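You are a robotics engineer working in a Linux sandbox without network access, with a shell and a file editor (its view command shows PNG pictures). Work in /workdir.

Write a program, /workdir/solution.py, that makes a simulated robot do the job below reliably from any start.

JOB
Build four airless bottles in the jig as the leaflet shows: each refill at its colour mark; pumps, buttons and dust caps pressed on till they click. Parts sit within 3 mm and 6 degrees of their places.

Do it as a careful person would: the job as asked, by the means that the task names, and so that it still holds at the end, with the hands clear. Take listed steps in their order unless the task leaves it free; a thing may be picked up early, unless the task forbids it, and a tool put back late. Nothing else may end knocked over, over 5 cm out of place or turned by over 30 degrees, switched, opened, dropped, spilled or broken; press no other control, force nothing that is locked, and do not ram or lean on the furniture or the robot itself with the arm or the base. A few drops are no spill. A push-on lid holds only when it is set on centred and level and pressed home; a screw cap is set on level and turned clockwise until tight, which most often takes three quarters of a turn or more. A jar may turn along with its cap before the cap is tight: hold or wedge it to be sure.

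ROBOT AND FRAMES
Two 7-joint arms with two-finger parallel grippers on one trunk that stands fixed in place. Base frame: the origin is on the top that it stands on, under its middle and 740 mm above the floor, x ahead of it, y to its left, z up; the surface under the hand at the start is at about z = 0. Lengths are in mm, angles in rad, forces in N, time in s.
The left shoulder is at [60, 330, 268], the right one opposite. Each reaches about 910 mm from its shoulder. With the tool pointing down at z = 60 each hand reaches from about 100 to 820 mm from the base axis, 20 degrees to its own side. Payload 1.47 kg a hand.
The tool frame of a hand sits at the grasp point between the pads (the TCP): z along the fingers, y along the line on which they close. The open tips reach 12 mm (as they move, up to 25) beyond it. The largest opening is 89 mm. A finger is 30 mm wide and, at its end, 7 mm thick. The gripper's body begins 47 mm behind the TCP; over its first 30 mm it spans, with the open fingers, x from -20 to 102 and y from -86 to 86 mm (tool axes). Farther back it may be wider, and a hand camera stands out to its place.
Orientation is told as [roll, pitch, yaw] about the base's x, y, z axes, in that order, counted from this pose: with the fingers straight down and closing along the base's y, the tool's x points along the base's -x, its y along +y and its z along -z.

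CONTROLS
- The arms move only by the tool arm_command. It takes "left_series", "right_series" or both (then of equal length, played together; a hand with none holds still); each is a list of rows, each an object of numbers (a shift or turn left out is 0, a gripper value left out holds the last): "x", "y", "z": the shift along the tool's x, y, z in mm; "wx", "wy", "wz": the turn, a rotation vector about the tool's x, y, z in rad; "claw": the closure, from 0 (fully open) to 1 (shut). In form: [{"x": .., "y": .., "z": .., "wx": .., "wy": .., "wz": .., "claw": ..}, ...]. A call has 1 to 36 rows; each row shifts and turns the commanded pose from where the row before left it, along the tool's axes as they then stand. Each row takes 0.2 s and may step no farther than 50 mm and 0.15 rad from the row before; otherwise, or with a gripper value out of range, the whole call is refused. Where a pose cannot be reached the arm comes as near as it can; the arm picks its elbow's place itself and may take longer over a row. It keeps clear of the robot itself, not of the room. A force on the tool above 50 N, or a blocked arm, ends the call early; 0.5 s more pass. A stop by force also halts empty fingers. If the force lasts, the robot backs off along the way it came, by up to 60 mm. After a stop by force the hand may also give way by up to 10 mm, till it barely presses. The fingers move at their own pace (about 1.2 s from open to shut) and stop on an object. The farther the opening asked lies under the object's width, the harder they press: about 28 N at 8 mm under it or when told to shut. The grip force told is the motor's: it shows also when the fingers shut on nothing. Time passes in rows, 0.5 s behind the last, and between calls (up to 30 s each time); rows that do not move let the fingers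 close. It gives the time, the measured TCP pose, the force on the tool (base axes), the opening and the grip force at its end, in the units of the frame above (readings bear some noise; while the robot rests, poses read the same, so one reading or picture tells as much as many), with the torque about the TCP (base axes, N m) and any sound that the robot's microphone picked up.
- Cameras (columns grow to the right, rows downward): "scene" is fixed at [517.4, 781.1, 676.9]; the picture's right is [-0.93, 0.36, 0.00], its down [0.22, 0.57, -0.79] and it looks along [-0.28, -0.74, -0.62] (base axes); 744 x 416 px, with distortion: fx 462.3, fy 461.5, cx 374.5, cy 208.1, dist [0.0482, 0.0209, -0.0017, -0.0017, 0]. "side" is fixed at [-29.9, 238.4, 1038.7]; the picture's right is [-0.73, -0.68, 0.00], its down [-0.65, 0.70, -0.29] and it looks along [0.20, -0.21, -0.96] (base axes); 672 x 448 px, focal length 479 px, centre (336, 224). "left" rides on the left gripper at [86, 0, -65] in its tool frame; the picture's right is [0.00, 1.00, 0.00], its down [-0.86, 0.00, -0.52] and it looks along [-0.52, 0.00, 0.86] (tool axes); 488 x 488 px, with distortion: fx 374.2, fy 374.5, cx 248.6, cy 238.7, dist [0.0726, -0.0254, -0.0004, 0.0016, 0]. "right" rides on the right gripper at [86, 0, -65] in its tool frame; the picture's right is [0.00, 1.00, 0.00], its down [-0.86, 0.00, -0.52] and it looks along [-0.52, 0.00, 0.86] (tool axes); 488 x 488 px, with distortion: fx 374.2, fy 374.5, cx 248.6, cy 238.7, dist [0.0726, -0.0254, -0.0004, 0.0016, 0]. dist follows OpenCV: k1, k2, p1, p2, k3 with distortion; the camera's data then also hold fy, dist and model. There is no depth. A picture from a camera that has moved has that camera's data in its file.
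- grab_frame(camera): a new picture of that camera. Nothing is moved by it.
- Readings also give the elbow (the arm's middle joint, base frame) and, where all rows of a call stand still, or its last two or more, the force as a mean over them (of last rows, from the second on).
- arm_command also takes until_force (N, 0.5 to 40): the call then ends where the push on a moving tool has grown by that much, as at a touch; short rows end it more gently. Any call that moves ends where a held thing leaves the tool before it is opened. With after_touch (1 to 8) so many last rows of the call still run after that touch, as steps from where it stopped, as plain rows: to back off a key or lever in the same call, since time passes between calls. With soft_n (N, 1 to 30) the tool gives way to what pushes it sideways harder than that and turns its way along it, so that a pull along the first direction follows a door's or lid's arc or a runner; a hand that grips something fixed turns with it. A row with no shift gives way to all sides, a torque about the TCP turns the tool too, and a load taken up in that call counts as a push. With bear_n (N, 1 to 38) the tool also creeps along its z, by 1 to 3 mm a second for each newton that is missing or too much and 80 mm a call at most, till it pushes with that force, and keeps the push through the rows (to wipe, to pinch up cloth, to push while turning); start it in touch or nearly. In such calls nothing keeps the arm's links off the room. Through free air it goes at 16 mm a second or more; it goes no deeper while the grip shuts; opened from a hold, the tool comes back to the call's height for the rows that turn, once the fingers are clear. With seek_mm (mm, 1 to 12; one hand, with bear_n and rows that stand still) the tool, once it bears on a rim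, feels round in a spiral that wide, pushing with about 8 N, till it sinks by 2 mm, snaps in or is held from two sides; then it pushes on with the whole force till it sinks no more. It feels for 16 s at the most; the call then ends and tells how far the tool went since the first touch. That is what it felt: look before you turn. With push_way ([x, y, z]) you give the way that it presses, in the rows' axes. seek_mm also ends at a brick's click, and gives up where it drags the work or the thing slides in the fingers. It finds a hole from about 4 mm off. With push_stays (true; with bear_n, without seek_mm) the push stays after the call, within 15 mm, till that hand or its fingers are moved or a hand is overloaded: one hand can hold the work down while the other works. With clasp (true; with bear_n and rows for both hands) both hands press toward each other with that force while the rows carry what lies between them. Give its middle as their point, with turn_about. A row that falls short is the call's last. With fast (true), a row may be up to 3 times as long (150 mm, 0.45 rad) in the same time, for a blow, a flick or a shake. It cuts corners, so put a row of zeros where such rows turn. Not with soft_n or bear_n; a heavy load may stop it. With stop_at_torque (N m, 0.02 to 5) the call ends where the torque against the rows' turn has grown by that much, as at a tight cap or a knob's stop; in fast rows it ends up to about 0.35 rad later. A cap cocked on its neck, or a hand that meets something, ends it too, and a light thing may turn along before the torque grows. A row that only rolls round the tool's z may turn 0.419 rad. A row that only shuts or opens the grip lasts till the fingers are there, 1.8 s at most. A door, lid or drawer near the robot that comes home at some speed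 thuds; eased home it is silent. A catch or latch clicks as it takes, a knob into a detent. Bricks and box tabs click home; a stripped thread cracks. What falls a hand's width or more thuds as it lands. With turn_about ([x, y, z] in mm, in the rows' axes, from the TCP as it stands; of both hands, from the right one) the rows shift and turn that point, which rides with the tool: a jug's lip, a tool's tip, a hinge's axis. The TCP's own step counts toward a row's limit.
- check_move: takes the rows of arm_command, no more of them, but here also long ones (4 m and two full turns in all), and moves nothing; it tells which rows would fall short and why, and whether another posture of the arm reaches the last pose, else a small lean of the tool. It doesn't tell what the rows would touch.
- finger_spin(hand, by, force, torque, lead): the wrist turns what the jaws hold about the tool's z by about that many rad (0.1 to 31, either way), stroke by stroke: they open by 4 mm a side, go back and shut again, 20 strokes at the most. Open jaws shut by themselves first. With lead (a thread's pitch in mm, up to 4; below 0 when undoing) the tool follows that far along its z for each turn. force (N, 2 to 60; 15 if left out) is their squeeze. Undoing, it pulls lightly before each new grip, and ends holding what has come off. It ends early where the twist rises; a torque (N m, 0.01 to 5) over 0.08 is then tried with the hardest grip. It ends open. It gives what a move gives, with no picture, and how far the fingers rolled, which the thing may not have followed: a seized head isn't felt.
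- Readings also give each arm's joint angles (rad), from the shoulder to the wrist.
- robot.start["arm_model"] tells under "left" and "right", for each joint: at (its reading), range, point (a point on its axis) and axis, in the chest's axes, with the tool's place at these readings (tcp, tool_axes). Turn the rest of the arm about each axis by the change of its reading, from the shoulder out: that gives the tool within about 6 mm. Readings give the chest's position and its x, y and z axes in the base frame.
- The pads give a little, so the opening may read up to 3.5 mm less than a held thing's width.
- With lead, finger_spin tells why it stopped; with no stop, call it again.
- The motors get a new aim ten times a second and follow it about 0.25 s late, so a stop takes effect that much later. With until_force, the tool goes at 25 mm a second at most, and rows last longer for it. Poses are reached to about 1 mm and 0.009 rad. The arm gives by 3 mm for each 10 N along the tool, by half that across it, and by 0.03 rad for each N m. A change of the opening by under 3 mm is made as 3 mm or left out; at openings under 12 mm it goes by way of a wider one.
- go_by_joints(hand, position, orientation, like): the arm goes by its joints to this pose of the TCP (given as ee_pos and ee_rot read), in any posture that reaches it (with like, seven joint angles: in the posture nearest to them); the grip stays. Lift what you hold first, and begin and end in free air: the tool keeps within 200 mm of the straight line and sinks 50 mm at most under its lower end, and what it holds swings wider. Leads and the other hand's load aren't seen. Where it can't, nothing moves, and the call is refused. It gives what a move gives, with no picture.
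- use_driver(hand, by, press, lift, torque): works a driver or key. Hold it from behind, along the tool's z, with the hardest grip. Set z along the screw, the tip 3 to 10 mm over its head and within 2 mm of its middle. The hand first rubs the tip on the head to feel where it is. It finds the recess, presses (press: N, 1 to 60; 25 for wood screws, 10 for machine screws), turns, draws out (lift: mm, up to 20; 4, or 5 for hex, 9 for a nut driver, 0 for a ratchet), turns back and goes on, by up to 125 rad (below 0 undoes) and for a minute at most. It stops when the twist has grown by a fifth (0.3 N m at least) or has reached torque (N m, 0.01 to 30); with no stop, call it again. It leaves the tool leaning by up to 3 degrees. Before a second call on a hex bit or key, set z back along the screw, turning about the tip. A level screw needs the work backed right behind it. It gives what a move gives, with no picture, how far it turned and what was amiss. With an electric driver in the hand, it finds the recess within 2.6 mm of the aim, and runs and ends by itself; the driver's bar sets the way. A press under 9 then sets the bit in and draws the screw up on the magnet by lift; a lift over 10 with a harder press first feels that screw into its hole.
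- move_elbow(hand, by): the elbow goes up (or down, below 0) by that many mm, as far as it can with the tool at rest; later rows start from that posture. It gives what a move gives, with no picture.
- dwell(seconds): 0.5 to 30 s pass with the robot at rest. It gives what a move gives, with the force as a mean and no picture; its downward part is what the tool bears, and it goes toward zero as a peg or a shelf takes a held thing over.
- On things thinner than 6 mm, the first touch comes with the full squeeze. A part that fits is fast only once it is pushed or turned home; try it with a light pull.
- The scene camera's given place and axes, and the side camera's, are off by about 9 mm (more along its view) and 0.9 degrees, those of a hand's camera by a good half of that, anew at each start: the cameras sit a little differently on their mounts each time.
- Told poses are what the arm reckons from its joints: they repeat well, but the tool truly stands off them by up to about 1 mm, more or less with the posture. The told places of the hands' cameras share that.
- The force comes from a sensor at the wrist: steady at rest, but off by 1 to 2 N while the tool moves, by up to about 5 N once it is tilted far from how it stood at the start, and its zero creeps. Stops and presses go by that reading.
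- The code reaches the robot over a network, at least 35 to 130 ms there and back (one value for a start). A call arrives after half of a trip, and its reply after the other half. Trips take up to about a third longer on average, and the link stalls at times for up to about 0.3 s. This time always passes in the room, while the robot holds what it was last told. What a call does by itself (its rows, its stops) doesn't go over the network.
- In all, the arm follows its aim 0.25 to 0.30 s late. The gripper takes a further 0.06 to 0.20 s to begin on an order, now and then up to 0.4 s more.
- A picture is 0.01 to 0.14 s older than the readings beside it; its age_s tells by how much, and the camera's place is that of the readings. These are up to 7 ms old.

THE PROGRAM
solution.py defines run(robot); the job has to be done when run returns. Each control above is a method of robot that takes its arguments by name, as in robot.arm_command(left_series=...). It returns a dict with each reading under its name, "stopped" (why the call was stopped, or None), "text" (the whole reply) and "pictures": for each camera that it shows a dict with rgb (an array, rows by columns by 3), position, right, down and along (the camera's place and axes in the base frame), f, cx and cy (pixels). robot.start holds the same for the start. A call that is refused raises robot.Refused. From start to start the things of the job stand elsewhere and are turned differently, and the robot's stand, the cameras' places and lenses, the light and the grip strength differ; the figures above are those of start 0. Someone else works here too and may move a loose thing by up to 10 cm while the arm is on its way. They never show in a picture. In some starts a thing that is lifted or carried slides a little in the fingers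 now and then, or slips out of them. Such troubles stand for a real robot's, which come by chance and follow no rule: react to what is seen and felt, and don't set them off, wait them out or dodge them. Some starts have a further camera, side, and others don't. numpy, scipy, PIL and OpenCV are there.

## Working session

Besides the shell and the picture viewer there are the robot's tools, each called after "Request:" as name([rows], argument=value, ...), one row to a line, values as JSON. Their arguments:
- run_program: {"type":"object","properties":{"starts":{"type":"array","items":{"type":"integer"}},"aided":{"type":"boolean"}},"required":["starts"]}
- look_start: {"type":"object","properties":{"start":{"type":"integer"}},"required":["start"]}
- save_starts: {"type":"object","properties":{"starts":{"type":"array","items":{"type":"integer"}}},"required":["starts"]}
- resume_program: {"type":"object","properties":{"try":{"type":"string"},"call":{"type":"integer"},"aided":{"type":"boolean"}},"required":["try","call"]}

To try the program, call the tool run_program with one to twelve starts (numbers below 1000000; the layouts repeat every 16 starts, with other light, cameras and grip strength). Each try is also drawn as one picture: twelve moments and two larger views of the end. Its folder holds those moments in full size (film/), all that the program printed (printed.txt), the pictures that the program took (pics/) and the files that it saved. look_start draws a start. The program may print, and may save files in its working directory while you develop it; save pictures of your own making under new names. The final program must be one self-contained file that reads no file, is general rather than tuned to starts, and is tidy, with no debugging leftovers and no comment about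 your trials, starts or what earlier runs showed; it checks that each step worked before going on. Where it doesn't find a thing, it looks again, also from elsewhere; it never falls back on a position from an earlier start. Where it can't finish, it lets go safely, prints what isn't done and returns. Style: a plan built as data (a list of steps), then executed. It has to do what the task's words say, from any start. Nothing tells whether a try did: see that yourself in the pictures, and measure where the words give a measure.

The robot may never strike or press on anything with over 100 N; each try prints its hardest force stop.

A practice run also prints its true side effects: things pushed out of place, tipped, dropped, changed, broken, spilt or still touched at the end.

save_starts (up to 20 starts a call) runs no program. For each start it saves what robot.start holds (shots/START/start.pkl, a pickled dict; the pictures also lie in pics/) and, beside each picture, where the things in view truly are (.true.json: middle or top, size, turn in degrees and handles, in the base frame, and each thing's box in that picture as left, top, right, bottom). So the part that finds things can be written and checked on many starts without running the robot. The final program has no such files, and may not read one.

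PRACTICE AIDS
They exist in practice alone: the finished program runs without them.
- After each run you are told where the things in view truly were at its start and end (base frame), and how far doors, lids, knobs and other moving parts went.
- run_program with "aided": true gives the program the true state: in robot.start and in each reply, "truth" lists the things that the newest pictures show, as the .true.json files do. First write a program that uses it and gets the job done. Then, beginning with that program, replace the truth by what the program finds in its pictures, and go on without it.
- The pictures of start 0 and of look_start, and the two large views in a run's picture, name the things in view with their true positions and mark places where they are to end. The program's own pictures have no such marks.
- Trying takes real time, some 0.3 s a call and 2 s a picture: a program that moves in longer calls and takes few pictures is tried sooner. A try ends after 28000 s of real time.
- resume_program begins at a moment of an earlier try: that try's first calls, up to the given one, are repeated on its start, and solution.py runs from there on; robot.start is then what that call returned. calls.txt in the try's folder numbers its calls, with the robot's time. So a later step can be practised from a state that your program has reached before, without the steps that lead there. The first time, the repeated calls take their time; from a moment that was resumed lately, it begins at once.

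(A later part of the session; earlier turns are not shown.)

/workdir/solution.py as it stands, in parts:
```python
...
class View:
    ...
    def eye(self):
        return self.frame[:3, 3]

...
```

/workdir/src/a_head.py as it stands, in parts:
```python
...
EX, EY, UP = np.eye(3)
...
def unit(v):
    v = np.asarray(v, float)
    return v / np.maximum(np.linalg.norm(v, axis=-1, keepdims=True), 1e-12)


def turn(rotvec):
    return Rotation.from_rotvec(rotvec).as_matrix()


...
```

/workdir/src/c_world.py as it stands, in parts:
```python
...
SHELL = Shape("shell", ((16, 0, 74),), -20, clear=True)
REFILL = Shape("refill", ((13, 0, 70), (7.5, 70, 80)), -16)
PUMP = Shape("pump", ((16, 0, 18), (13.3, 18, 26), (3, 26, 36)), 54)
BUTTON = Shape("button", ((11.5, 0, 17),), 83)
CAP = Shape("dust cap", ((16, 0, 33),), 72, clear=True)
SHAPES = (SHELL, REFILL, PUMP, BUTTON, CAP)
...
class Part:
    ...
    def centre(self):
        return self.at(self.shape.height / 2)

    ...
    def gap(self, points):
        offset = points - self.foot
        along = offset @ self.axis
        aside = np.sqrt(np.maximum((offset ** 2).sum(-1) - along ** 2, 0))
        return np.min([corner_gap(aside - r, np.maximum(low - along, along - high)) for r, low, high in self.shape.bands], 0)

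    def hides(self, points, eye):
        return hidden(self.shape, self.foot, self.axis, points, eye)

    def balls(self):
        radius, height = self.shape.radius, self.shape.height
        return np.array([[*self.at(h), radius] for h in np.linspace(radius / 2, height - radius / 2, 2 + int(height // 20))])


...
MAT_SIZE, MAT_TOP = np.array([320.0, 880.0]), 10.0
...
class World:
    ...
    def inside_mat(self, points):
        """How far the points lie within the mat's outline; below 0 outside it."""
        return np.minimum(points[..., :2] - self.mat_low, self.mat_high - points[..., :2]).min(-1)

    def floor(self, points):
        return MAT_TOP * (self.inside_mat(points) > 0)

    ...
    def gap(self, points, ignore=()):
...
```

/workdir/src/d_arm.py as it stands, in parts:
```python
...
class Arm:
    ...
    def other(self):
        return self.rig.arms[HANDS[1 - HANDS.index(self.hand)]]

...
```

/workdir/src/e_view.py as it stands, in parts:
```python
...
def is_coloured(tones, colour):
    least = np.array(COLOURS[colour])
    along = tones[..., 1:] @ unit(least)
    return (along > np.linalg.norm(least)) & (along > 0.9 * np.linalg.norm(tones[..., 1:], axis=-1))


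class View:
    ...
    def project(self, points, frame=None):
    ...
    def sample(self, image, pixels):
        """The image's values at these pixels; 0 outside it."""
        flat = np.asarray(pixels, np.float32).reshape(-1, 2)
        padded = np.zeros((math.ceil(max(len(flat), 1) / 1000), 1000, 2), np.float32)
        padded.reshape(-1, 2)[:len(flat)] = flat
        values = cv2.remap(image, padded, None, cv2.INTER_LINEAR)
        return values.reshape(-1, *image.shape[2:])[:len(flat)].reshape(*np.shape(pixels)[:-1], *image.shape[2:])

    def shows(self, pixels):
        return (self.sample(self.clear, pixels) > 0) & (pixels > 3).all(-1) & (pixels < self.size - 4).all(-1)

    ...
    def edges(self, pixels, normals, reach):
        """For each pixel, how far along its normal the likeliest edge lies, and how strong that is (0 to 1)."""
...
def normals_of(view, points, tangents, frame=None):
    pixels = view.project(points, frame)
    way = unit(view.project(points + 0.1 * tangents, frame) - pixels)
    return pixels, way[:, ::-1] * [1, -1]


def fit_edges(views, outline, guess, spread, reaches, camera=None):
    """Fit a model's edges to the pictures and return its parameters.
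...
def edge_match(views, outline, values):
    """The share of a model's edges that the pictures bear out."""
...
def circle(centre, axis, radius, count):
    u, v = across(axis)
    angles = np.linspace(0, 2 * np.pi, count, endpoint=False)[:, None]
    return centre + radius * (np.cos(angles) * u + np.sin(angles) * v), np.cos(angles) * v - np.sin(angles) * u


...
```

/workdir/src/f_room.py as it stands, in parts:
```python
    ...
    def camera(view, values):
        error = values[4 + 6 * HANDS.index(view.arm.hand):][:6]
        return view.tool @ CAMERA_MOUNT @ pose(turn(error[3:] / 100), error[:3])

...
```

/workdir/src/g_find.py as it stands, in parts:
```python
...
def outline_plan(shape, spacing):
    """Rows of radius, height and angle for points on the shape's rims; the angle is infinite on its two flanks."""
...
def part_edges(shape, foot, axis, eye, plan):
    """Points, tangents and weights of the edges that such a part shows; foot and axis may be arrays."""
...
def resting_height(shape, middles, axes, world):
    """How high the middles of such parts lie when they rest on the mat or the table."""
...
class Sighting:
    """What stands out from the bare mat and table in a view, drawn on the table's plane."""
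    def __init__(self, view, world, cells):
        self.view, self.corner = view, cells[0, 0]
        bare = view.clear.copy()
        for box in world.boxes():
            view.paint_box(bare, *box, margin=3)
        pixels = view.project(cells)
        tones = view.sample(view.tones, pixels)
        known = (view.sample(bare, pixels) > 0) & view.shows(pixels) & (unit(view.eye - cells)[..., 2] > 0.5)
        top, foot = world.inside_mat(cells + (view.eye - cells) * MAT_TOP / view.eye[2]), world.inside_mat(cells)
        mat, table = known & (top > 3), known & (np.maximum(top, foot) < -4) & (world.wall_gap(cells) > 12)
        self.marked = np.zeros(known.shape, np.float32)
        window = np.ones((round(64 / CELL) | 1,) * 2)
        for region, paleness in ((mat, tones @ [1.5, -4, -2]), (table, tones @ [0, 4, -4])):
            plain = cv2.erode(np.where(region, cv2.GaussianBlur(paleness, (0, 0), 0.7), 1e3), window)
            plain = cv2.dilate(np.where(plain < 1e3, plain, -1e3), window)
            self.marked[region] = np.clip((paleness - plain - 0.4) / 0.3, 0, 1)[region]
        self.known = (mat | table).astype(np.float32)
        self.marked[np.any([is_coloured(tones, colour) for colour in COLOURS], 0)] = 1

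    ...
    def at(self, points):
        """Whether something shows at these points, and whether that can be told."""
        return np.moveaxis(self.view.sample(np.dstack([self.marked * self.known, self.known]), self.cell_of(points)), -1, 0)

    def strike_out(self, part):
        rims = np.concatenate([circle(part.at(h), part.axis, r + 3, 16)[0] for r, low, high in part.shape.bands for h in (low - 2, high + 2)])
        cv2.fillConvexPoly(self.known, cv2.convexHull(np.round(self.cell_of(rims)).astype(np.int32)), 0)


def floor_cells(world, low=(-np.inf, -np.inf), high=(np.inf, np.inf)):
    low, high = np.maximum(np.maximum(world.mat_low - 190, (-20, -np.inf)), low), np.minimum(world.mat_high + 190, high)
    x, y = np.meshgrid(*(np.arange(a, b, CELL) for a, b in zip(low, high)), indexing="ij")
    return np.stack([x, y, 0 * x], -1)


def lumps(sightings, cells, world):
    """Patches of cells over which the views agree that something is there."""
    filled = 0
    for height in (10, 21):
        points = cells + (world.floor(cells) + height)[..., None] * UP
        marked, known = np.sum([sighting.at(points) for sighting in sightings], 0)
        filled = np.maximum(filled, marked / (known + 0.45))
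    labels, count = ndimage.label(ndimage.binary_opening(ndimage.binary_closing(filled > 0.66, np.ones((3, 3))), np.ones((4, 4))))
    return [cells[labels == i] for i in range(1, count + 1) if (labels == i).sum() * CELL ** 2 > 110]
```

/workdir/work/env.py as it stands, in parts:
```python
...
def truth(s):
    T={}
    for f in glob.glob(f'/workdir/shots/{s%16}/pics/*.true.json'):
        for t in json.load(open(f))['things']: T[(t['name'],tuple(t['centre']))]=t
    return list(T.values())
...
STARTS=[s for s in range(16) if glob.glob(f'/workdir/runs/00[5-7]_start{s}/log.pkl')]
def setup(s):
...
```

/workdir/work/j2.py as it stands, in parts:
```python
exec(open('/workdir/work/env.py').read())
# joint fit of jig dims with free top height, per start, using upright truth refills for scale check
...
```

View /workdir/work/m.png

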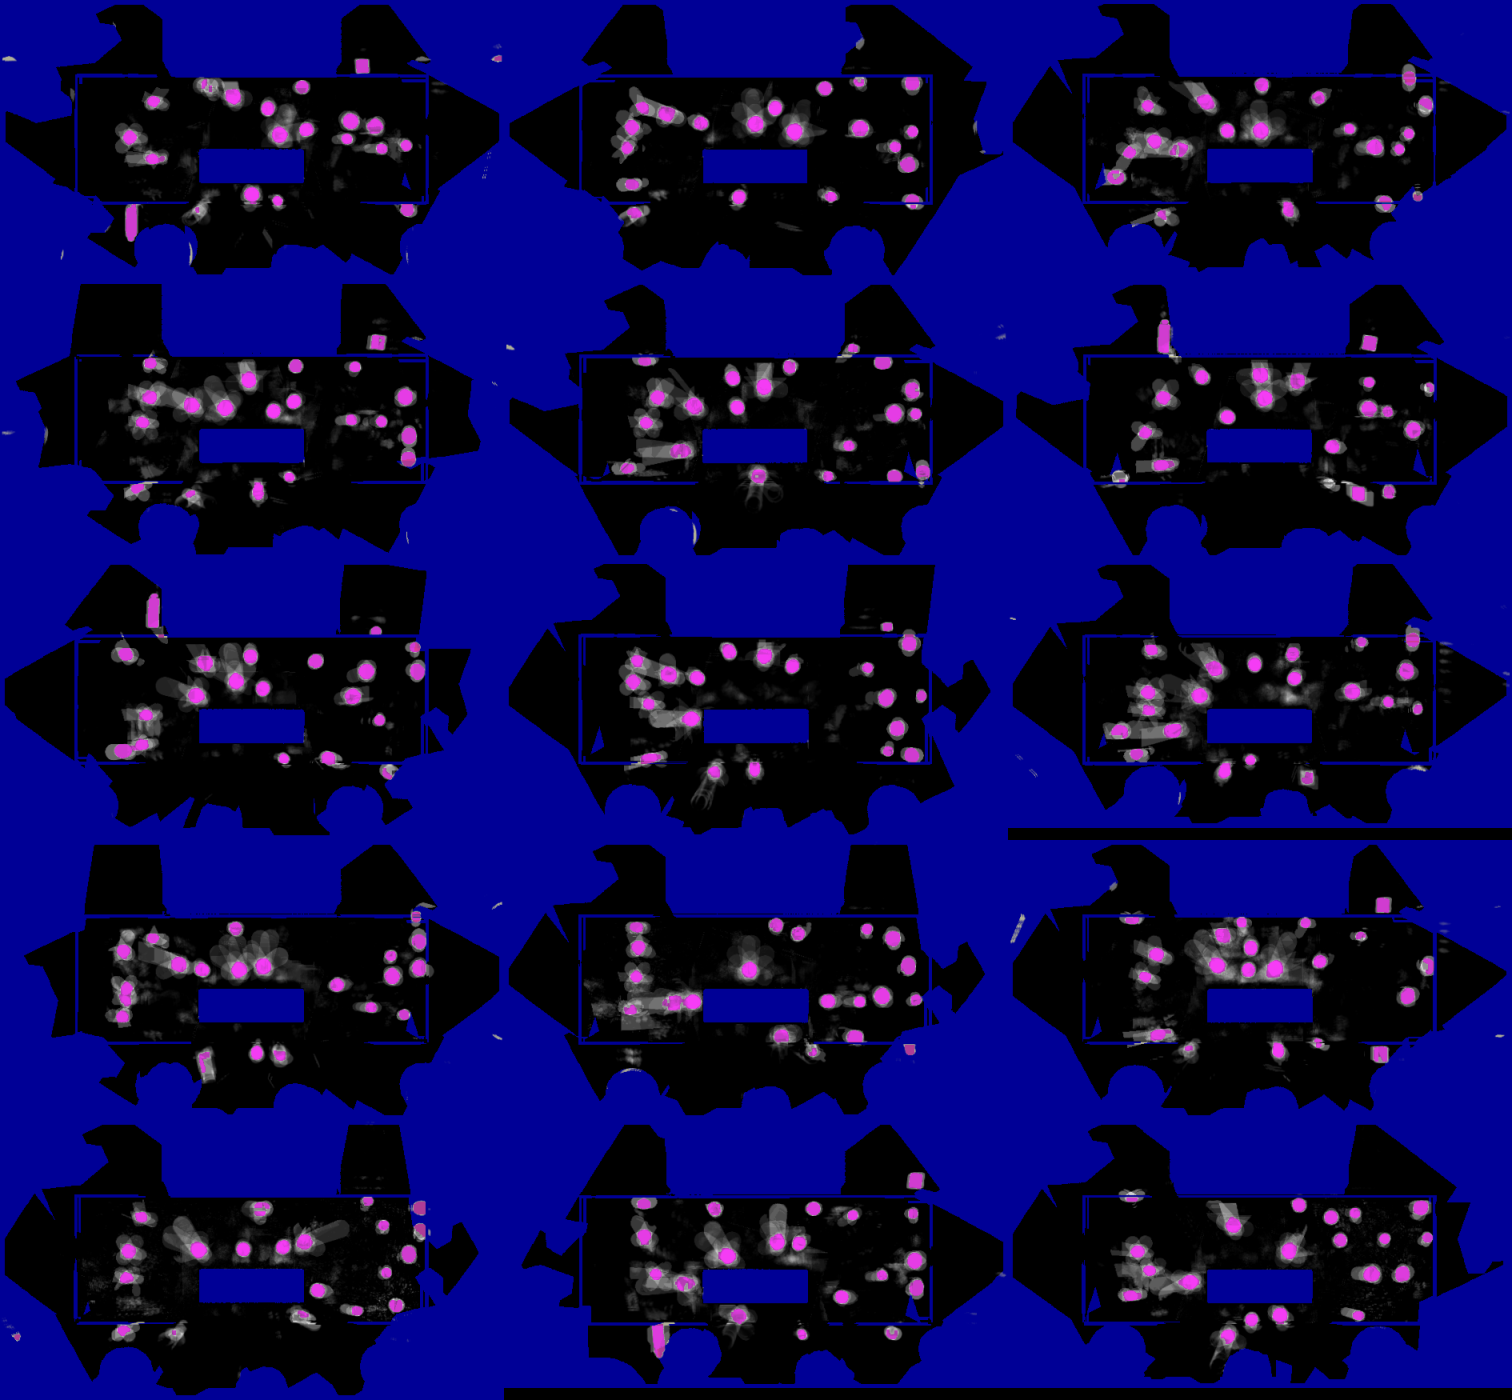

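```bash
cd /workdir && python3 - <<'E'
s=open('src/g_find.py').read()
s=s.replace("tones @ [0, 4, -4]","tones @ [0, 5.5, -5.5]").replace("filled > 0.66","filled > 0.56")
s+='''

def part_at(shape, middle, axis):
    return Part(shape, middle - axis * shape.height / 2, axis)


def likely_axes(shape, spot, world, standing):
    """Directions in which such a part could rest near this spot; for a plain cylinder, one of each two opposite ones."""
    one_way = len(shape.bands) == 1
    if standing:
        return np.array([UP] if one_way or shape is REFILL else [UP, -UP])
    count = 48 if shape.height > 50 else 20
    level = [turn(yaw * UP) @ EX for yaw in np.linspace(0, 2 * np.pi, count, endpoint=False)]
    axes = level[:count // 2] if one_way else level
    if abs(world.inside_mat(spot)) < shape.height / 2 + 8:
        beyond = np.r_[world.mat_low - spot[:2], spot[:2] - world.mat_high]
        for outward in np.array([-EX, -EY, EX, EY])[abs(beyond) < shape.height / 2 + 8]:
            axes = axes + [math.cos(tilt) * UP + math.sin(tilt) * outward for tilt in (0.36, 0.5, 0.66, 0.85, -0.5, -0.9)]
            sloped = [unit(way - UP * (way @ outward) * MAT_TOP / (0.7 * shape.height)) for way in level if abs(way @ outward) > 0.4]
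            axes = axes + ([way for way in sloped if way[2] > 0] if one_way else sloped)
    return np.array(axes)


def search(shape, spots, axes, views, world):
    """The poses, among all these spots and axes, whose edges agree best with the views."""
    middles = np.repeat(spots[None] * [1, 1, 0], len(axes), 0)
    middles[..., 2] = resting_height(shape, middles, axes[:, None], world)
    anchor, plan = middles.mean((0, 1)), outline_plan(shape, 7)
    agreement, total = 0, 0
    for view in views:
        points, tangents, weights = part_edges(shape, anchor - axes * shape.height / 2, axes, view.eye, plan)
        pixels, normals = normals_of(view, points, tangents)
        weights = weights * view.shows(pixels)
        shifts = view.project(middles) - view.project(anchor)
        field = view.sample(view.edge_field, pixels[:, None] + shifts[:, :, None])
        doubled = np.stack([normals[..., 0] ** 2 - normals[..., 1] ** 2, 2 * normals[..., 0] * normals[..., 1]], -1)
        agreement, total = agreement + np.einsum("asmk,amk->as", field, doubled * weights[..., None]), total + weights.sum(1)[:, None]
    scores, found = agreement / (total + 5), []
    for _ in range(2):
        a, s = np.unravel_index(scores.argmax(), scores.shape)
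        found.append((scores[a, s], part_at(shape, middles[a, s], axes[a])))
        scores[(axes @ axes[a] > 0.93)[:, None] & (np.linalg.norm(middles - middles[a, s], axis=-1) < 6)] = -1
    return found


def visible_edges(part, view, plan, screens):
    points, tangents, weights = part_edges(part.shape, part.foot, part.axis, view.eye, plan)
    for screen in screens:
        weights = weights * np.where(screen.hides(points, view.eye), 0.3 * screen.shape.clear, 1)
    return points, tangents, weights


def screens_of(part, views, others):
    """Those of the other parts that may stand between this one and a camera."""
    lines = np.concatenate([np.linspace(part.centre, part.centre + 200 * unit(view.eye - part.centre), 14) for view in views])
    return [other for other in others if other is not part and other.gap(lines).min() < part.shape.height / 2 + 10]


def refit(part, views, spread, reaches, others=(), axes=np.eye(3)):
    """The part as it fits the views best; spread bounds its shifts along and (in 0.01 rad) its turns about the axes."""
    plan, screens = outline_plan(part.shape, 3.5), screens_of(part, views, others)

    def changed(values):
        return part_at(part.shape, part.centre + axes @ values[:3], turn(axes @ values[3:] / 100) @ part.axis)

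    def outline(view, values):
        return visible_edges(changed(values), view, plan, screens)

    values = fit_edges(views, outline, np.zeros(6), spread, reaches)
    out = changed(values)
    out.colour, out.score = part.colour, edge_match(views, outline, values)
    return out


def refit_at_rest(part, views, world, reaches, others=()):
    if abs(part.axis[2]) > 0.995:
        return refit(part, views, (5, 5, 0, 0, 0, 0), reaches, others)
    if abs(part.axis[2]) < 0.04:
        return refit(part, views, (5, 5, 0.1, 0, 0, 15), reaches, others)
    return refit(part, views, (5, 5, 0.7, 6, 6, 10), reaches, others)


def flank_tones(part, view, low, high):
    """The tones on the side of the part that faces the camera, between two heights."""
    toward = view.eye - part.foot
    toward = unit(toward - (toward @ part.axis) * part.axis)
    radius = next(r for r, _, top in part.shape.bands if top > low)
    points = np.array([part.at(h) + radius * turn(a * part.axis) @ toward for h in np.linspace(low, high, 6) for a in (-0.5, 0, 0.5)])
    pixels = view.project(points)
    return view.sample(view.tones, pixels)[view.shows(pixels) & ~part.hides(points, view.eye)]


def appraise(part, sightings):
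    """Lower a part's score as far as its surface is not what the views show, and note a refill's colour."""
    shape = part.shape
    low, high = {PUMP: (20, 25), REFILL: (8, 62)}.get(shape, (4, shape.height - 4))
    tones = np.concatenate([flank_tones(part, sighting.view, low, high) for sighting in sightings])
    shares = {colour: is_coloured(tones, colour).sum() / (len(tones) + 1) for colour in COLOURS}
    colour = max(shares, key=shares.get)
    inner = np.concatenate([circle(part.at(h), part.axis, 7, 5)[0] for h in np.linspace(low, high, 6)])
    marked, known = np.sum([sighting.at(inner) for sighting in sightings], (0, 2))
    part.score *= np.interp((marked + 3) / (known + 4), (0.25, 0.8), (0.3, 1))
    part.score *= np.interp(shares[colour], (0.2, 0.6), (0.3, 1)) if shape is REFILL else np.interp(shares[colour], (0.3, 0.8), (1, 0.3))
    part.colour = colour if shape is REFILL else None
    return part


def views_of_spot(views, spot, count):
    seeing = [view for view in views if view.shows(view.project(spot + np.array([0 * UP, 15 * UP, 30 * UP]))).sum() > 1]
    return sorted(seeing, key=lambda view: np.linalg.norm(view.eye - spot))[:count]


def explain(lump, sightings, world, shapes, others):
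    """The parts that may account for a lump, the likeliest first."""
    middle = lump.mean(0)
    views = views_of_spot([sighting.view for sighting in sightings], middle + world.floor(middle) * UP, 5)
    sightings, found = [sighting for sighting in sightings if sighting.view in views], []
    steps = np.array([(x, y, 0) for x in (-4, 0, 4) for y in (-4, 0, 4)])
    for standing, spacing in ((True, 2), (False, 3)):
        if not views or (found and found[0].score > SURE):
            break
        spots = spacing * np.unique(np.round((lump[:, None] + steps * standing).reshape(-1, 3) / spacing), axis=0)
        spots = spots[np.argsort(np.linalg.norm(spots - middle, axis=1))[:1500 if standing else 130]]
        guesses = [guess for shape in shapes for guess in search(shape, spots, likely_axes(shape, middle, world, standing), views, world)]
        guesses.sort(key=lambda guess: -guess[0])
        found += [appraise(refit_at_rest(part, views, world, (2.5, 1.5, 1), others), sightings)
                  for score, part in guesses[:5] if score > 0.6 * guesses[0][0] > 0]
        found.sort(key=lambda part: -part.score)
    return found


SURE, LIKELY = 0.55, 0.36


def find_parts(views, world, known, low=(-np.inf, -np.inf), high=(np.inf, np.inf), shapes=SHAPES):
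    """The parts that the views show in a region besides the known ones, and the lumps that nothing accounts for."""
    cells = floor_cells(world, np.subtract(low, 110), np.add(high, 110))
    sightings, unspoilt = ([Sighting(view, world, cells) for view in views] for _ in range(2))
    found, fresh, rest = [], list(known), []
    for bar in (SURE, LIKELY, LIKELY, None):
        for part, sighting in itertools.product(fresh, sightings):
            sighting.strike_out(part)
        rest, fresh = lumps(sightings, floor_cells(world, low, high), world), []
        if bar is None:
            break
        best = [options[0] for lump in rest if (options := explain(lump, unspoilt, world, shapes, known + found))]
        for part in sorted(best, key=lambda part: -part.score):
            if part.score > bar and all(other.gap(part.balls()[:, :3]).min() > 0.6 * part.shape.radius for other in known + found + fresh):
                fresh.append(part)
        found += fresh
    return found, rest
'''
open('src/g_find.py','w').write(s)
E
cat > work/t_find.py <<'E'
exec(open('/workdir/work/env.py').read())
NAME={'outer shell':SHELL,'serum refill':REFILL,'airless pump':PUMP,'push button':BUTTON,'dust cap':CAP}
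for s in [int(a) for a in sys.argv[1:]] or STARTS:
    W,arms,V=setup(s); t=time.time(); F,rest=find_parts(V,W,[]); T=truth(s); err=[]; notes=[]
    pickle.dump([(SHAPES.index(p.shape),p.foot,p.axis,p.colour,p.score) for p in F],open(f'/workdir/work/parts{s}.pkl','wb'))
    for q in T:
        p=min(F,key=lambda p:np.linalg.norm(p.centre-q['centre'])); d=p.centre-q['centre']
        if p.shape is not NAME[q['name']] or np.linalg.norm(d)>2.2 or abs(np.degrees(np.arccos(abs(p.axis[2])))-q['tilt'])>5: notes.append(f"   BAD {q['name']} {q['centre']} tilt {q['tilt']} got {p.shape.name} {d.round(1)} {p.axis} {p.score:.2f}")
        else: err.append(d)
    print(s,[sum(p.shape is x for p in F) for x in SHAPES],''.join(sorted(p.colour[0] for p in F if p.colour)),'minscore',[round(min([p.score for p in F if p.shape is x]+[9]),2) for x in SHAPES],'err',np.mean(err,0)[:2],np.std(err,0)[:2],'rest',[(*l.mean(0)[:2].round(),len(l)) for l in rest],round(time.time()-t),'s')
    for p in F:
        if p.axis[2]<.99 or p.score<.45: notes.append(f"   odd {p.shape.name} {p.centre.round()} {p.axis} {p.score:.2f}")
    print('\n'.join(notes).replace('np.float64',''))
E
export OMP_NUM_THREADS=1 OPENBLAS_NUM_THREADS=1; (python3 work/t_find.py 0 1 2 3 > /tmp/a.txt 2>&1 &  python3 work/t_find.py 4 5 6 7 > /tmp/b.txt 2>&1; wait); cat /tmp/a.txt /tmp/b.txt | sed 's/np.float64//g'
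```

```text
0 [1, 1, 0, 5, 3] p minscore [(0.51), (0.69), 9, (0.38), (0.38)] err [-0.69 -0.01] [0.22 0.17] rest [((142.0), (420.0), 590), ((170.0), (251.0), 265), ((195.0), (54.0), 132), ((210.0), (119.0), 326), ((301.0), (363.0), 260), ((351.0), (-119.0), 152), ((361.0), (50.0), 353), ((374.0), (-17.0), 252), ((427.0), (79.0), 237), ((444.0), (364.0), 190), ((483.0), (227.0), 298), ((540.0), (-157.0), 180), ((551.0), (726.0), 53)] 30 s
   BAD outer shell [168.0, 251.0, 37.0] tilt 0 got refill [186.5 172.8  13. ] [0. 0. 1.] 0.69
   BAD outer shell [484.0, 225.0, 47.0] tilt 0 got shell [-28.  -59.1   0. ] [0. 0. 1.] 0.51
   BAD serum refill [138.0, 420.0, 13.0] tilt 90 got refill [216.5   3.8  37. ] [0. 0. 1.] 0.69
   BAD serum refill [445.0, 365.0, 50.0] tilt 0 got refill [-90.5  58.8   0. ] [0. 0. 1.] 0.69
   BAD outer shell [361.0, 50.0, 47.0] tilt 0 got button [115.1 -53.7 -28.5] [0. 0. 1.] 0.41
   BAD serum refill [301.0, 367.0, 50.0] tilt 0 got refill [53.5 56.8  0. ] [0. 0. 1.] 0.69
   BAD airless pump [175.0, -270.0, 23.0] tilt 26 got dust cap [8.9 4.1 3.5] [0. 0. 1.] 0.38
   BAD push button [196.0, 55.0, 19.0] tilt 0 got dust cap [ 198.2 -182.9    7.5] [0. 0. 1.] 0.58
   BAD dust cap [212.0, 119.0, 27.0] tilt 0 got shell [244.   46.9  20. ] [0. 0. 1.] 0.51
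   BAD airless pump [480.0, -7.0, 28.0] tilt 0 got button [-3.9  3.3 -9.5] [0. 0. 1.] 0.41
   BAD push button [327.0, -206.0, 19.0] tilt 0 got button [-2.5 -0.8  2.5] [-0.26  0.97  0.  ] 0.38
   BAD airless pump [426.0, 79.0, 28.0] tilt 0 got shell [30.  86.9 19. ] [0. 0. 1.] 0.51
   odd button [ 545. -501.   11.] [-0.95  0.33  0.  ] 0.49
   odd button [ 515. -158.   21.] [ 1. -0.  0.] 0.42
   odd button [476.  -4.  18.] [0. 0. 1.] 0.41
   odd button [ 324. -207.   22.] [-0.26  0.97  0.  ] 0.38
   odd dust cap [ 184. -266.   26.] [0. 0. 1.] 0.38
1 [0, 2, 1, 6, 1] py minscore [9, (0.52), (0.38), (0.38), (0.4)] err [-0.71  0.11] [0.29 0.51] rest [((163.0), (223.0), 293), ((194.0), (-472.0), 251), ((238.0), (227.0), 230), ((329.0), (242.0), 197), ((370.0), (-178.0), 371), ((369.0), (-472.0), 148), ((389.0), (-80.0), 355), ((389.0), (48.0), 72), ((414.0), (141.0), 366), ((428.0), (-128.0), 262), ((465.0), (-252.0), 43), ((490.0), (-471.0), 269)] 29 s
   BAD outer shell [164.0, 224.0, 37.0] tilt 0 got refill [217.7   5.7  13. ] [0. 0. 1.] 0.59
   BAD outer shell [370.0, -178.0, 47.0] tilt 0 got button [112.2 -78.2 -28.5] [0. 0. 1.] 0.38
   BAD serum refill [238.0, 230.0, 50.0] tilt 0 got refill [143.7  -0.3   0. ] [0. 0. 1.] 0.59
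   BAD outer shell [390.0, -81.0, 47.0] tilt 0 got button [  3.1 147.  -25.7] [0.58 0.81 0.  ] 0.44
   BAD outer shell [414.0, 142.0, 47.0] tilt 0 got refill [15.9 60.5  3. ] [0. 0. 1.] 0.52
   BAD serum refill [330.0, 241.0, 50.0] tilt 0 got refill [ 51.7 -11.3   0. ] [0. 0. 1.] 0.59
   BAD airless pump [206.0, -39.0, 28.0] tilt 0 got button [-0.1 -1.2 -9.5] [0. 0. 1.] 0.41
   BAD push button [207.0, -269.0, 19.0] tilt 0 got button [-0.1  2.1  2.3] [0.58 0.82 0.  ] 0.39
   BAD dust cap [196.0, -473.0, 27.0] tilt 0 got pump [88.5 14.7  1. ] [ 0.  0. -1.] 0.38
   BAD airless pump [391.0, 58.0, 28.0] tilt 0 got button [ 2.1  8.  -6.7] [0.58 0.81 0.  ] 0.44
   BAD push button [371.0, -473.0, 19.0] tilt 0 got button [-38.8  43.6  -0.5] [0. 0. 1.] 0.53
   BAD dust cap [492.0, -472.0, 27.0] tilt 0 got button [  2.3 132.1  -8.5] [0. 0. 1.] 0.54
   BAD airless pump [428.0, -129.0, 28.0] tilt 0 got button [  54.2 -127.2   -9.5] [0. 0. 1.] 0.38
   odd button [393.  66.  21.] [0.58 0.81 0.  ] 0.44
   odd button [206. -40.  18.] [0. 0. 1.] 0.41
   odd dust cap [ 378. -342.   26.] [-0.95  0.32  0.  ] 0.40
   odd button [ 207. -267.   21.] [0.58 0.82 0.  ] 0.39
   odd pump [ 285. -458.   28.] [ 0.  0. -1.] 0.38
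   odd button [ 482. -256.   18.] [0. 0. 1.] 0.38
2 [2, 1, 1, 6, 2] p minscore [(0.37), (0.57), (0.46), (0.38), (0.52)] err [-1.51  1.13] [0. 0.] rest [((160.0), (262.0), 160), ((173.0), (-52.0), 258), ((255.0), (379.0), 336), ((318.0), (343.0), 226), ((370.0), (17.0), 387), ((380.0), (97.0), 55), ((432.0), (299.0), 196), ((484.0), (14.0), 227), ((502.0), (-354.0), 244)] 27 s
   BAD outer shell [255.0, 382.0, 47.0] tilt 0 got refill [ 89.5 -98.9   3. ] [0. 0. 1.] 0.57
   BAD outer shell [324.0, 220.0, 47.0] tilt 0 got shell [-2.  -3.8  0. ] [0. 0. 1.] 0.37
   BAD serum refill [163.0, 263.0, 40.0] tilt 0 got shell [159.  -46.8   7. ] [0. 0. 1.] 0.37
   BAD outer shell [444.0, 154.0, 47.0] tilt 0 got shell [-3.2 -1.4  0. ] [0. 0. 1.] 0.43
   BAD serum refill [434.0, 299.0, 50.0] tilt 0 got refill [-89.5 -15.9   0. ] [0. 0. 1.] 0.57
   BAD outer shell [372.0, 16.0, 47.0] tilt 0 got button [ -5.9  88.1 -28.5] [0. 0. 1.] 0.39
   BAD serum refill [317.0, 344.0, 50.0] tilt 0 got refill [ 27.5 -60.9   0. ] [0. 0. 1.] 0.57
   BAD airless pump [172.0, -52.0, 23.0] tilt 23 got pump [  18.  -236.6    5. ] [ 0.  0. -1.] 0.46
   BAD push button [207.0, -378.0, 19.0] tilt 0 got button [-0.3  2.6 -0.5] [0. 0. 1.] 0.49
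   BAD dust cap [189.0, -294.0, 27.0] tilt 0 got pump [1.  5.4 1. ] [ 0.  0. -1.] 0.46
   BAD airless pump [485.0, 14.0, 28.0] tilt 0 got shell [-44.2 138.6  19. ] [0. 0. 1.] 0.43
   BAD push button [324.0, -331.0, 19.0] tilt 0 got button [-1.6  1.6 -0.5] [0. 0. 1.] 0.50
   BAD dust cap [433.0, -396.0, 27.0] tilt 0 got dust cap [-3.   2.  -0.5] [0. 0. 1.] 0.57
   BAD airless pump [452.0, -127.0, 28.0] tilt 0 got button [-1.9 -4.7 -6.5] [0.3  0.96 0.  ] 0.38
   BAD push button [375.0, -206.0, 19.0] tilt 0 got button [2.9 2.  2.5] [0.95 0.3  0.  ] 0.40
   odd pump [ 190. -289.   28.] [ 0.  0. -1.] 0.46
   odd shell [441. 153.  47.] [0. 0. 1.] 0.43
   odd button [ 378. -204.   21.] [0.95 0.3  0.  ] 0.40
   odd button [366. 104.  18.] [0. 0. 1.] 0.39
   odd button [ 450. -132.   21.] [0.3  0.96 0.  ] 0.38
   odd shell [322. 216.  47.] [0. 0. 1.] 0.37
3 [0, 1, 0, 3, 3] p minscore [9, (0.73), 9, (0.36), (0.36)] err [-0.86 -0.02] [0. 0.] rest [((156.0), (269.0), 284), ((169.0), (104.0), 288), ((174.0), (408.0), 270), ((205.0), (25.0), 125), ((250.0), (-272.0), 278), ((342.0), (393.0), 212), ((348.0), (-129.0), 156), ((369.0), (65.0), 252), ((378.0), (187.0), 361), ((393.0), (14.0), 251), ((449.0), (127.0), 380), ((487.0), (369.0), 241), ((541.0), (-196.0), 333)] 31 s
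   BAD outer shell [158.0, 268.0, 37.0] tilt 0 got dust cap [226.1   0.3 -10.5] [0. 0. 1.] 0.46
   BAD outer shell [378.0, 186.0, 47.0] tilt 0 got dust cap [  6.1  82.3 -20.5] [0. 0. 1.] 0.46
   BAD serum refill [175.0, 407.0, 40.0] tilt 0 got refill [229.1 -33.   10. ] [0. 0. 1.] 0.73
   BAD outer shell [447.0, 127.0, 47.0] tilt 0 got button [  29.2 -117.1  -28.5] [0. 0. 1.] 0.42
   BAD serum refill [490.0, 371.0, 50.0] tilt 0 got refill [-85.9   3.    0. ] [0. 0. 1.] 0.73
   BAD outer shell [385.0, 270.0, 47.0] tilt 0 got dust cap [ -0.9  -1.7 -20.5] [0. 0. 1.] 0.46
   BAD serum refill [343.0, 392.0, 50.0] tilt 0 got refill [ 61.1 -18.    0. ] [0. 0. 1.] 0.73
   BAD airless pump [167.0, 104.0, 22.0] tilt 19 got dust cap [217.1 164.3   4.5] [0. 0. 1.] 0.46
   BAD push button [205.0, 25.0, 19.0] tilt 0 got button [ 136.7 -226.7    2.5] [-0.78  0.63  0.  ] 0.36
   BAD dust cap [251.0, -272.0, 27.0] tilt 0 got dust cap [56.8 -0.6 -0.5] [0. 0. 1.] 0.51
   BAD airless pump [482.0, 9.0, 28.0] tilt 0 got button [-5.8  0.9 -9.5] [0. 0. 1.] 0.42
   BAD push button [349.0, -130.0, 19.0] tilt 0 got button [ -7.3 -71.7   2.5] [-0.78  0.63  0.  ] 0.36
   BAD dust cap [406.0, -264.0, 27.0] tilt 0 got dust cap [-1.   0.2 -1. ] [-0.95  0.32  0.  ] 0.36
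   BAD airless pump [394.0, 14.0, 28.0] tilt 0 got button [82.2 -4.1 -9.5] [0. 0. 1.] 0.42
   BAD push button [345.0, -205.0, 19.0] tilt 0 got button [-3.3  3.3  2.5] [-0.78  0.63  0.  ] 0.36
   odd button [476.  10.  18.] [0. 0. 1.] 0.42
   odd button [ 480. -138.   21.] [-0.58  0.82  0.  ] 0.38
   odd button [ 342. -202.   22.] [-0.78  0.63  0.  ] 0.36
   odd dust cap [ 405. -264.   26.] [-0.95  0.32  0.  ] 0.36
4 [0, 0, 0, 6, 4]  minscore [9, 9, 9, (0.37), (0.37)] err [0.1  0.96] [0.84 0.39] rest [((206.0), (111.0), 331), ((228.0), (437.0), 223), ((270.0), (306.0), 413), ((284.0), (-114.0), 155), ((341.0), (392.0), 219), ((383.0), (273.0), 374), ((383.0), (170.0), 138), ((405.0), (363.0), 282), ((432.0), (98.0), 368), ((482.0), (33.0), 228), ((495.0), (393.0), 188), ((556.0), (-497.0), 45)] 29 s
   BAD outer shell [207.0, 111.0, 47.0] tilt 0 got button [168.2  44.6 -25.5] [0.94 0.35 0.  ] 0.37
   BAD serum refill [406.0, 364.0, 50.0] tilt 0 got dust cap [  50.  -190.   -23.5] [0. 0. 1.] 0.38
   BAD outer shell [431.0, 97.0, 47.0] tilt 0 got dust cap [ 25.   77.  -20.5] [0. 0. 1.] 0.38
   BAD serum refill [229.0, 441.0, 50.0] tilt 0 got button [ 146.2 -285.4  -28.5] [0.94 0.35 0.  ] 0.37
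   BAD outer shell [385.0, 272.0, 47.0] tilt 0 got button [  -9.8 -116.4  -25.5] [0.94 0.35 0.  ] 0.37
   BAD serum refill [497.0, 395.0, 50.0] tilt 0 got dust cap [ -41.  -221.   -23.5] [0. 0. 1.] 0.38
   BAD outer shell [271.0, 306.0, 47.0] tilt 0 got button [ 104.2 -150.4  -25.5] [0.94 0.35 0.  ] 0.37
   BAD serum refill [343.0, 393.0, 50.0] tilt 0 got button [  32.2 -237.4  -28.5] [0.94 0.35 0.  ] 0.37
   BAD airless pump [207.0, -228.0, 28.0] tilt 0 got button [-4.8 -2.  -9.5] [0. 0. 1.] 0.47
   BAD push button [208.0, -61.0, 19.0] tilt 0 got button [ 0.4 -5.  -0.5] [0. 0. 1.] 0.37
   BAD airless pump [453.0, 175.0, 28.0] tilt 0 got dust cap [ 3.  -1.  -1.5] [0. 0. 1.] 0.38
   BAD dust cap [364.0, -228.0, 27.0] tilt 0 got dust cap [ 2.  -2.4 -1. ] [0.81 0.59 0.  ] 0.42
   BAD airless pump [380.0, 164.0, 28.0] tilt 0 got button [-4.8 -8.4 -6.5] [0.94 0.35 0.  ] 0.37
   BAD push button [284.0, -115.0, 19.0] tilt 0 got button [-75.6  49.   -0.5] [0. 0. 1.] 0.37
   odd dust cap [ 216. -298.   26.] [0. 0. 1.] 0.44
   odd dust cap [ 366. -230.   26.] [0.81 0.59 0.  ] 0.42
   odd button [ 492. -200.   18.] [0. 0. 1.] 0.41
   odd button [ 528. -120.   11.] [1.   0.02 0.  ] 0.39
   odd dust cap [456. 174.  26.] [0. 0. 1.] 0.38
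   odd button [208. -66.  18.] [0. 0. 1.] 0.37
   odd dust cap [ 423. -276.   26.] [0.8  0.61 0.  ] 0.37
   odd button [375. 156.  21.] [0.94 0.35 0.  ] 0.37
5 [1, 1, 0, 3, 2] p minscore [(0.48), (0.49), 9, (0.37), (0.39)] err [-0.7  -1.19] [0.29 0.38] rest [((164.0), (-127.0), 358), ((167.0), (-203.0), 212), ((189.0), (-54.0), 114), ((196.0), (469.0), 77), ((235.0), (361.0), 333), ((282.0), (-63.0), 232), ((315.0), (406.0), 210), ((355.0), (200.0), 245), ((402.0), (108.0), 355), ((442.0), (-154.0), 136), ((446.0), (264.0), 75), ((459.0), (117.0), 370), ((556.0), (358.0), 548), ((539.0), (-155.0), 305)] 30 s
   BAD outer shell [204.0, 471.0, 47.0] tilt 0 got refill [ 198.4 -109.4    3. ] [0. 0. 1.] 0.49
   BAD serum refill [404.0, 360.0, 50.0] tilt 0 got refill [-1.6  1.6  0. ] [0. 0. 1.] 0.49
   BAD outer shell [402.0, 107.0, 47.0] tilt 0 got shell [ 42.6 -82.6   0. ] [0. 0. 1.] 0.48
   BAD serum refill [235.0, 363.0, 50.0] tilt 0 got refill [167.4  -1.4   0. ] [0. 0. 1.] 0.49
   BAD outer shell [460.0, 118.0, 47.0] tilt 0 got shell [-15.4 -93.6   0. ] [0. 0. 1.] 0.48
   BAD serum refill [556.0, 358.0, 13.0] tilt 90 got button [-94.  -93.5   8.5] [1.   0.01 0.  ] 0.37
   BAD serum refill [316.0, 406.0, 50.0] tilt 0 got refill [ 86.4 -44.4   0. ] [0. 0. 1.] 0.49
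   BAD airless pump [170.0, -203.0, 18.0] tilt 0 got dust cap [153.5 -61.2   8. ] [0.81 0.58 0.  ] 0.39
   BAD push button [190.0, -52.0, 19.0] tilt 0 got dust cap [ 184.  -101.8    7.5] [0. 0. 1.] 0.54
   BAD dust cap [164.0, -127.0, 17.0] tilt 90 got dust cap [ 159.5 -137.2    9. ] [0.81 0.58 0.  ] 0.39
   BAD airless pump [282.0, -63.0, 28.0] tilt 0 got dust cap [ 92.  -90.8  -1.5] [0. 0. 1.] 0.54
   BAD push button [369.0, -200.0, 19.0] tilt 0 got button [-0.2  1.8  2.5] [0.95 0.3  0.  ] 0.41
   BAD airless pump [355.0, 200.0, 28.0] tilt 0 got button [107.   64.5  -6.5] [1.   0.01 0.  ] 0.37
   BAD push button [442.0, -154.0, 19.0] tilt 0 got dust cap [-68.    0.2   7.5] [0. 0. 1.] 0.54
   odd button [ 429. -301.   23.] [ 0.   -0.47  0.88] 0.50
   odd button [ 369. -198.   21.] [0.95 0.3  0.  ] 0.41
   odd dust cap [ 324. -264.   26.] [0.81 0.58 0.  ] 0.39
   odd button [462. 265.  21.] [1.   0.01 0.  ] 0.37
6 [1, 1, 0, 5, 3] b minscore [(0.46), (0.63), 9, (0.37), (0.38)] err [-0.1  -1.15] [0.24 0.44] rest [((161.0), (-421.0), 98), ((191.0), (-281.0), 60), ((202.0), (-162.0), 139), ((237.0), (190.0), 277), ((298.0), (-402.0), 147), ((377.0), (-110.0), 246), ((396.0), (-43.0), 357), ((420.0), (-369.0), 320), ((441.0), (34.0), 330), ((433.0), (-243.0), 32), ((457.0), (-80.0), 268), ((463.0), (232.0), 291), ((509.0), (144.0), 28), ((570.0), (163.0), 526)] 28 s
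   BAD outer shell [221.0, 242.0, 47.0] tilt 0 got shell [-0.7 -3.1  0. ] [0. 0. 1.] 0.46
   BAD serum refill [463.0, 234.0, 50.0] tilt 0 got refill [-150.9  -53.6    0. ] [0. 0. 1.] 0.63
   BAD outer shell [396.0, -43.0, 47.0] tilt 0 got dust cap [-36.   98.5 -20.5] [0. 0. 1.] 0.39
   BAD serum refill [237.0, 193.0, 50.0] tilt 0 got shell [-16.7  45.9  -3. ] [0. 0. 1.] 0.46
   BAD outer shell [442.0, 35.0, 47.0] tilt 0 got dust cap [-82.   20.5 -20.5] [0. 0. 1.] 0.39
   BAD serum refill [571.0, 165.0, 13.0] tilt 90 got dust cap [-211.  -109.5   13.5] [0. 0. 1.] 0.39
   BAD outer shell [360.0, 58.0, 47.0] tilt 0 got dust cap [  0.   -2.5 -20.5] [0. 0. 1.] 0.39
   BAD airless pump [203.0, -273.0, 28.0] tilt 0 got button [ 6.7 -3.1 -6.1] [-0.37 -0.    0.93] 0.38
   BAD push button [202.0, -162.0, 19.0] tilt 0 got button [   7.7 -114.1    2.9] [-0.37 -0.    0.93] 0.38
   BAD dust cap [170.0, -425.0, 17.0] tilt 0 got button [ 7.5 -4.4 -5.5] [-0.95  0.3   0.  ] 0.37
   BAD airless pump [377.0, -109.0, 28.0] tilt 0 got button [  73.4 -135.1   -9.5] [0. 0. 1.] 0.38
   BAD push button [299.0, -401.0, 19.0] tilt 0 got dust cap [60.6 68.4  7.5] [0. 0. 1.] 0.42
   BAD dust cap [421.0, -495.0, 27.0] tilt 0 got dust cap [-1.3 -0.3 -1.3] [0.58 0.81 0.  ] 0.38
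   BAD airless pump [457.0, -78.0, 28.0] tilt 0 got dust cap [-97.  133.5  -1.5] [0. 0. 1.] 0.39
   odd dust cap [ 360. -333.   26.] [0. 0. 1.] 0.42
   odd dust cap [360.  55.  26.] [0. 0. 1.] 0.39
   odd button [ 522. -395.   14.] [-0.75 -0.22  0.63] 0.39
   odd button [ 450. -244.   18.] [0. 0. 1.] 0.38
   odd button [ 210. -276.   22.] [-0.37 -0.    0.93] 0.38
   odd dust cap [ 420. -495.   26.] [0.58 0.81 0.  ] 0.38
   odd button [ 177. -429.   11.] [-0.95  0.3   0.  ] 0.37
7 [1, 1, 0, 2, 5] b minscore [(0.46), (0.58), 9, (0.4), (0.37)] err [-0.63  0.39] [1.22 0.73] rest [((167.0), (123.0), 316), ((176.0), (22.0), 245), ((202.0), (283.0), 294), ((210.0), (-371.0), 270), ((301.0), (183.0), 359), ((394.0), (326.0), 264), ((400.0), (156.0), 58), ((428.0), (-260.0), 137), ((433.0), (-73.0), 242), ((446.0), (317.0), 193), ((458.0), (-3.0), 336), ((531.0), (-310.0), 128)] 28 s
   BAD outer shell [166.0, 124.0, 37.0] tilt 0 got refill [172.1 163.5  13. ] [0. 0. 1.] 0.58
   BAD serum refill [395.0, 326.0, 50.0] tilt 0 got refill [-56.9 -38.5   0. ] [0. 0. 1.] 0.58
   BAD outer shell [302.0, 180.0, 47.0] tilt 0 got dust cap [106.3  -0.1 -21. ] [0.33 0.94 0.  ] 0.37
   BAD serum refill [204.0, 282.0, 50.0] tilt 0 got refill [134.1   5.5   0. ] [0. 0. 1.] 0.58
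   BAD outer shell [458.0, -3.0, 47.0] tilt 0 got dust cap [ 12.   89.1 -20.5] [0. 0. 1.] 0.40
   BAD serum refill [447.0, 316.0, 50.0] tilt 0 got shell [-33.  -79.6  -3. ] [0. 0. 1.] 0.46
   BAD airless pump [175.0, 23.0, 24.0] tilt 28 got dust cap [233.3 156.9   2. ] [0.33 0.94 0.  ] 0.37
   BAD push button [220.0, -311.0, 19.0] tilt 0 got button [1.9 1.9 2.5] [1.   0.03 0.  ] 0.40
   BAD dust cap [211.0, -370.0, 27.0] tilt 0 got button [10.9 60.9 -5.5] [1.   0.03 0.  ] 0.40
   BAD airless pump [469.0, 85.0, 28.0] tilt 0 got dust cap [ 1.   1.1 -1.5] [0. 0. 1.] 0.40
   BAD dust cap [488.0, -365.0, 27.0] tilt 0 got dust cap [ 1.1  1.7 -1. ] [0.02 1.   0.  ] 0.48
   BAD airless pump [433.0, -73.0, 28.0] tilt 0 got dust cap [ 37.  159.1  -1.5] [0. 0. 1.] 0.40
   BAD push button [428.0, -261.0, 19.0] tilt 0 got dust cap [-76.1 -46.6   7.5] [0. 0. 1.] 0.56
   odd dust cap [ 489. -363.   26.] [0.02 1.   0.  ] 0.48
   odd dust cap [ 274. -336.   26.] [0. 0. 1.] 0.44
   odd dust cap [470.  86.  26.] [0. 0. 1.] 0.40
   odd button [ 222. -309.   21.] [1.   0.03 0.  ] 0.40
   odd dust cap [408. 180.  26.] [0.33 0.94 0.  ] 0.37
```

```bash
cd /workdir && sed -i 's/return pixels, way\[:, ::-1\] \* \[1, -1\]/return pixels, way[..., ::-1] * [1, -1]/' src/e_view.py && cat > work/t_edge.py <<'E'
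exec(open('/workdir/work/env.py').read())
NAME={'outer shell':SHELL,'serum refill':REFILL,'airless pump':PUMP,'push button':BUTTON,'dust cap':CAP}
st={x:[] for x in SHAPES}; sc={x:[] for x in SHAPES}
for s in (0,2,4,7,9,11,13):
    W,arms,V=setup(s); P=[part_at(NAME[q['name']],np.array(q['centre'])-[0,0,NAME[q['name']].height%2/2],UP) for q in truth(s) if q['tilt']==0]
    for p in P:
        vs=views_of_spot(V,p.foot,5); f=refit_at_rest(p,vs,W,(1.5,1,1),P); sc[p.shape].append([f.score,*(f.centre-p.centre)[:2]])
        plan=outline_plan(p.shape,3.5)
        for v in vs:
            pts,tan,w=visible_edges(f,v,plan,[]); px,n=normals_of(v,pts,tan); ok=v.shows(px)
            mm=np.linalg.norm(v.eye-f.centre)/v.focal[0]
            sgn=np.sign(((px-v.project(f.foot+plan[1][:,None]*f.axis))*n).sum(1))
            o,g=v.edges(px,n,2.0); st[p.shape].append(np.where(ok[:,None],np.column_stack([o*sgn*mm,g,w]),np.nan))
for x in SHAPES:
    a=np.array(sc[x]); print(x.name,'score',np.percentile(a[:,0],[0,10,50,90]),'err',a[:,1:].mean(0),a[:,1:].std(0))
    A=np.array(st[x]); r,h,ang=outline_plan(x,3.5)
    for key in sorted(set(zip(r[np.isfinite(ang)],h[np.isfinite(ang)]))):
        row=[]
        for lo,hi in ((0,.8),(.8,1.9),(1.9,3.2)):
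            m=(r==key[0])&(h==key[1])&np.isfinite(ang); m[m]=(abs((ang[m]+np.pi)%(2*np.pi)-np.pi)>=lo)&(abs((ang[m]+np.pi)%(2*np.pi)-np.pi)<hi)
            B=A[:,m].reshape(-1,3); B=B[np.isfinite(B[:,0])&(B[:,2]>0)]
            row.append('      -         ' if len(B)<50 else f'o{np.median(B[B[:,1]>.2,0]):5.2f} s{B[:,1].mean():.2f} w{B[:,2].mean():.1f}')
        print('   rim',key[0],key[1],' | '.join(row))
    for rr in sorted(set(r)):
        B=A[:,(r==rr)&np.isinf(ang)].reshape(-1,3); B=B[np.isfinite(B[:,0])&(B[:,2]>0)]; print('   flank',rr,f'o{np.median(B[B[:,1]>.2,0]):5.2f} s{B[:,1].mean():.2f} w{B[:,2].mean():.1f}')
E
python3 work/t_edge.py
```

```text
shell score [0.39 0.41 0.48 0.58] err [-0.12 -0.07] [0.23 0.2 ]
   rim 16.0 0.0 o 0.71 s0.88 w1.0 | o 0.66 s0.80 w0.7 | o-0.15 s0.27 w0.3
   rim 16.0 74.0 o-0.13 s0.67 w1.0 | o 0.24 s0.79 w0.8 | o-0.25 s0.81 w1.0
   flank 16.0 o 0.41 s0.86 w0.5
refill score [0.55 0.59 0.65 0.71] err [-0.24  0.07] [0.22 0.21]
   rim 7.5 70.0 o 1.51 s0.92 w1.0 | o 1.02 s0.97 w0.9 |       -         
   rim 7.5 80.0 o-1.01 s0.76 w1.0 | o 1.10 s0.95 w0.9 | o-0.06 s0.99 w1.0
   rim 13.0 0.0 o 0.04 s0.95 w1.0 | o 0.08 s0.94 w0.9 |       -         
   rim 13.0 70.0 o 0.30 s0.84 w1.0 | o 0.31 s0.90 w0.9 | o-0.76 s0.92 w1.0
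   flank 7.5 o 0.97 s0.98 w0.4
   flank 13.0 o 0.30 s0.96 w0.4
pump score [0.35 0.47 0.52 0.58] err [-0.11  0.05] [0.18 0.19]
   rim 3.0 26.0 o 0.57 s0.81 w1.0 | o-0.13 s0.71 w0.8 |       -         
   rim 3.0 36.0 o 0.93 s0.72 w1.0 | o-0.02 s0.67 w0.8 | o-0.59 s0.63 w0.9
   rim 13.3 18.0 o 0.18 s0.79 w1.0 | o-0.00 s0.81 w0.9 |       -         
   rim 13.3 26.0 o 1.30 s0.70 w1.0 | o 0.54 s0.84 w0.9 | o-0.19 s0.93 w0.9
   rim 16.0 0.0 o-0.43 s0.71 w1.0 | o-0.10 s0.76 w0.9 |       -         
   rim 16.0 18.0 o 0.67 s0.90 w1.0 | o 0.61 s0.94 w0.9 | o 0.03 s0.96 w0.9
   flank 3.0 o-0.20 s0.66 w0.5
   flank 13.3 o 0.31 s0.86 w0.5
   flank 16.0 o 0.37 s0.92 w0.5
button score [0.39 0.59 0.71 0.83] err [0.04 0.07] [0.26 0.4 ]
   rim 11.5 0.0 o 0.33 s0.90 w1.0 | o 0.33 s0.96 w0.9 |       -         
   rim 11.5 17.0 o 0.72 s0.89 w1.0 | o 0.41 s0.96 w0.9 | o-0.38 s0.93 w1.0
   flank 11.5 o 0.31 s0.97 w0.4
dust cap score [0.45 0.45 0.53 0.63] err [-0.    0.13] [0.24 0.3 ]
   rim 16.0 0.0 o 1.05 s0.87 w1.0 | o 0.76 s0.91 w0.7 | o-1.75 s0.57 w0.3
   rim 16.0 33.0 o 0.54 s0.64 w1.0 | o 0.32 s0.88 w0.9 | o-0.08 s0.89 w1.0
   flank 16.0 o 0.69 s0.94 w0.4
```

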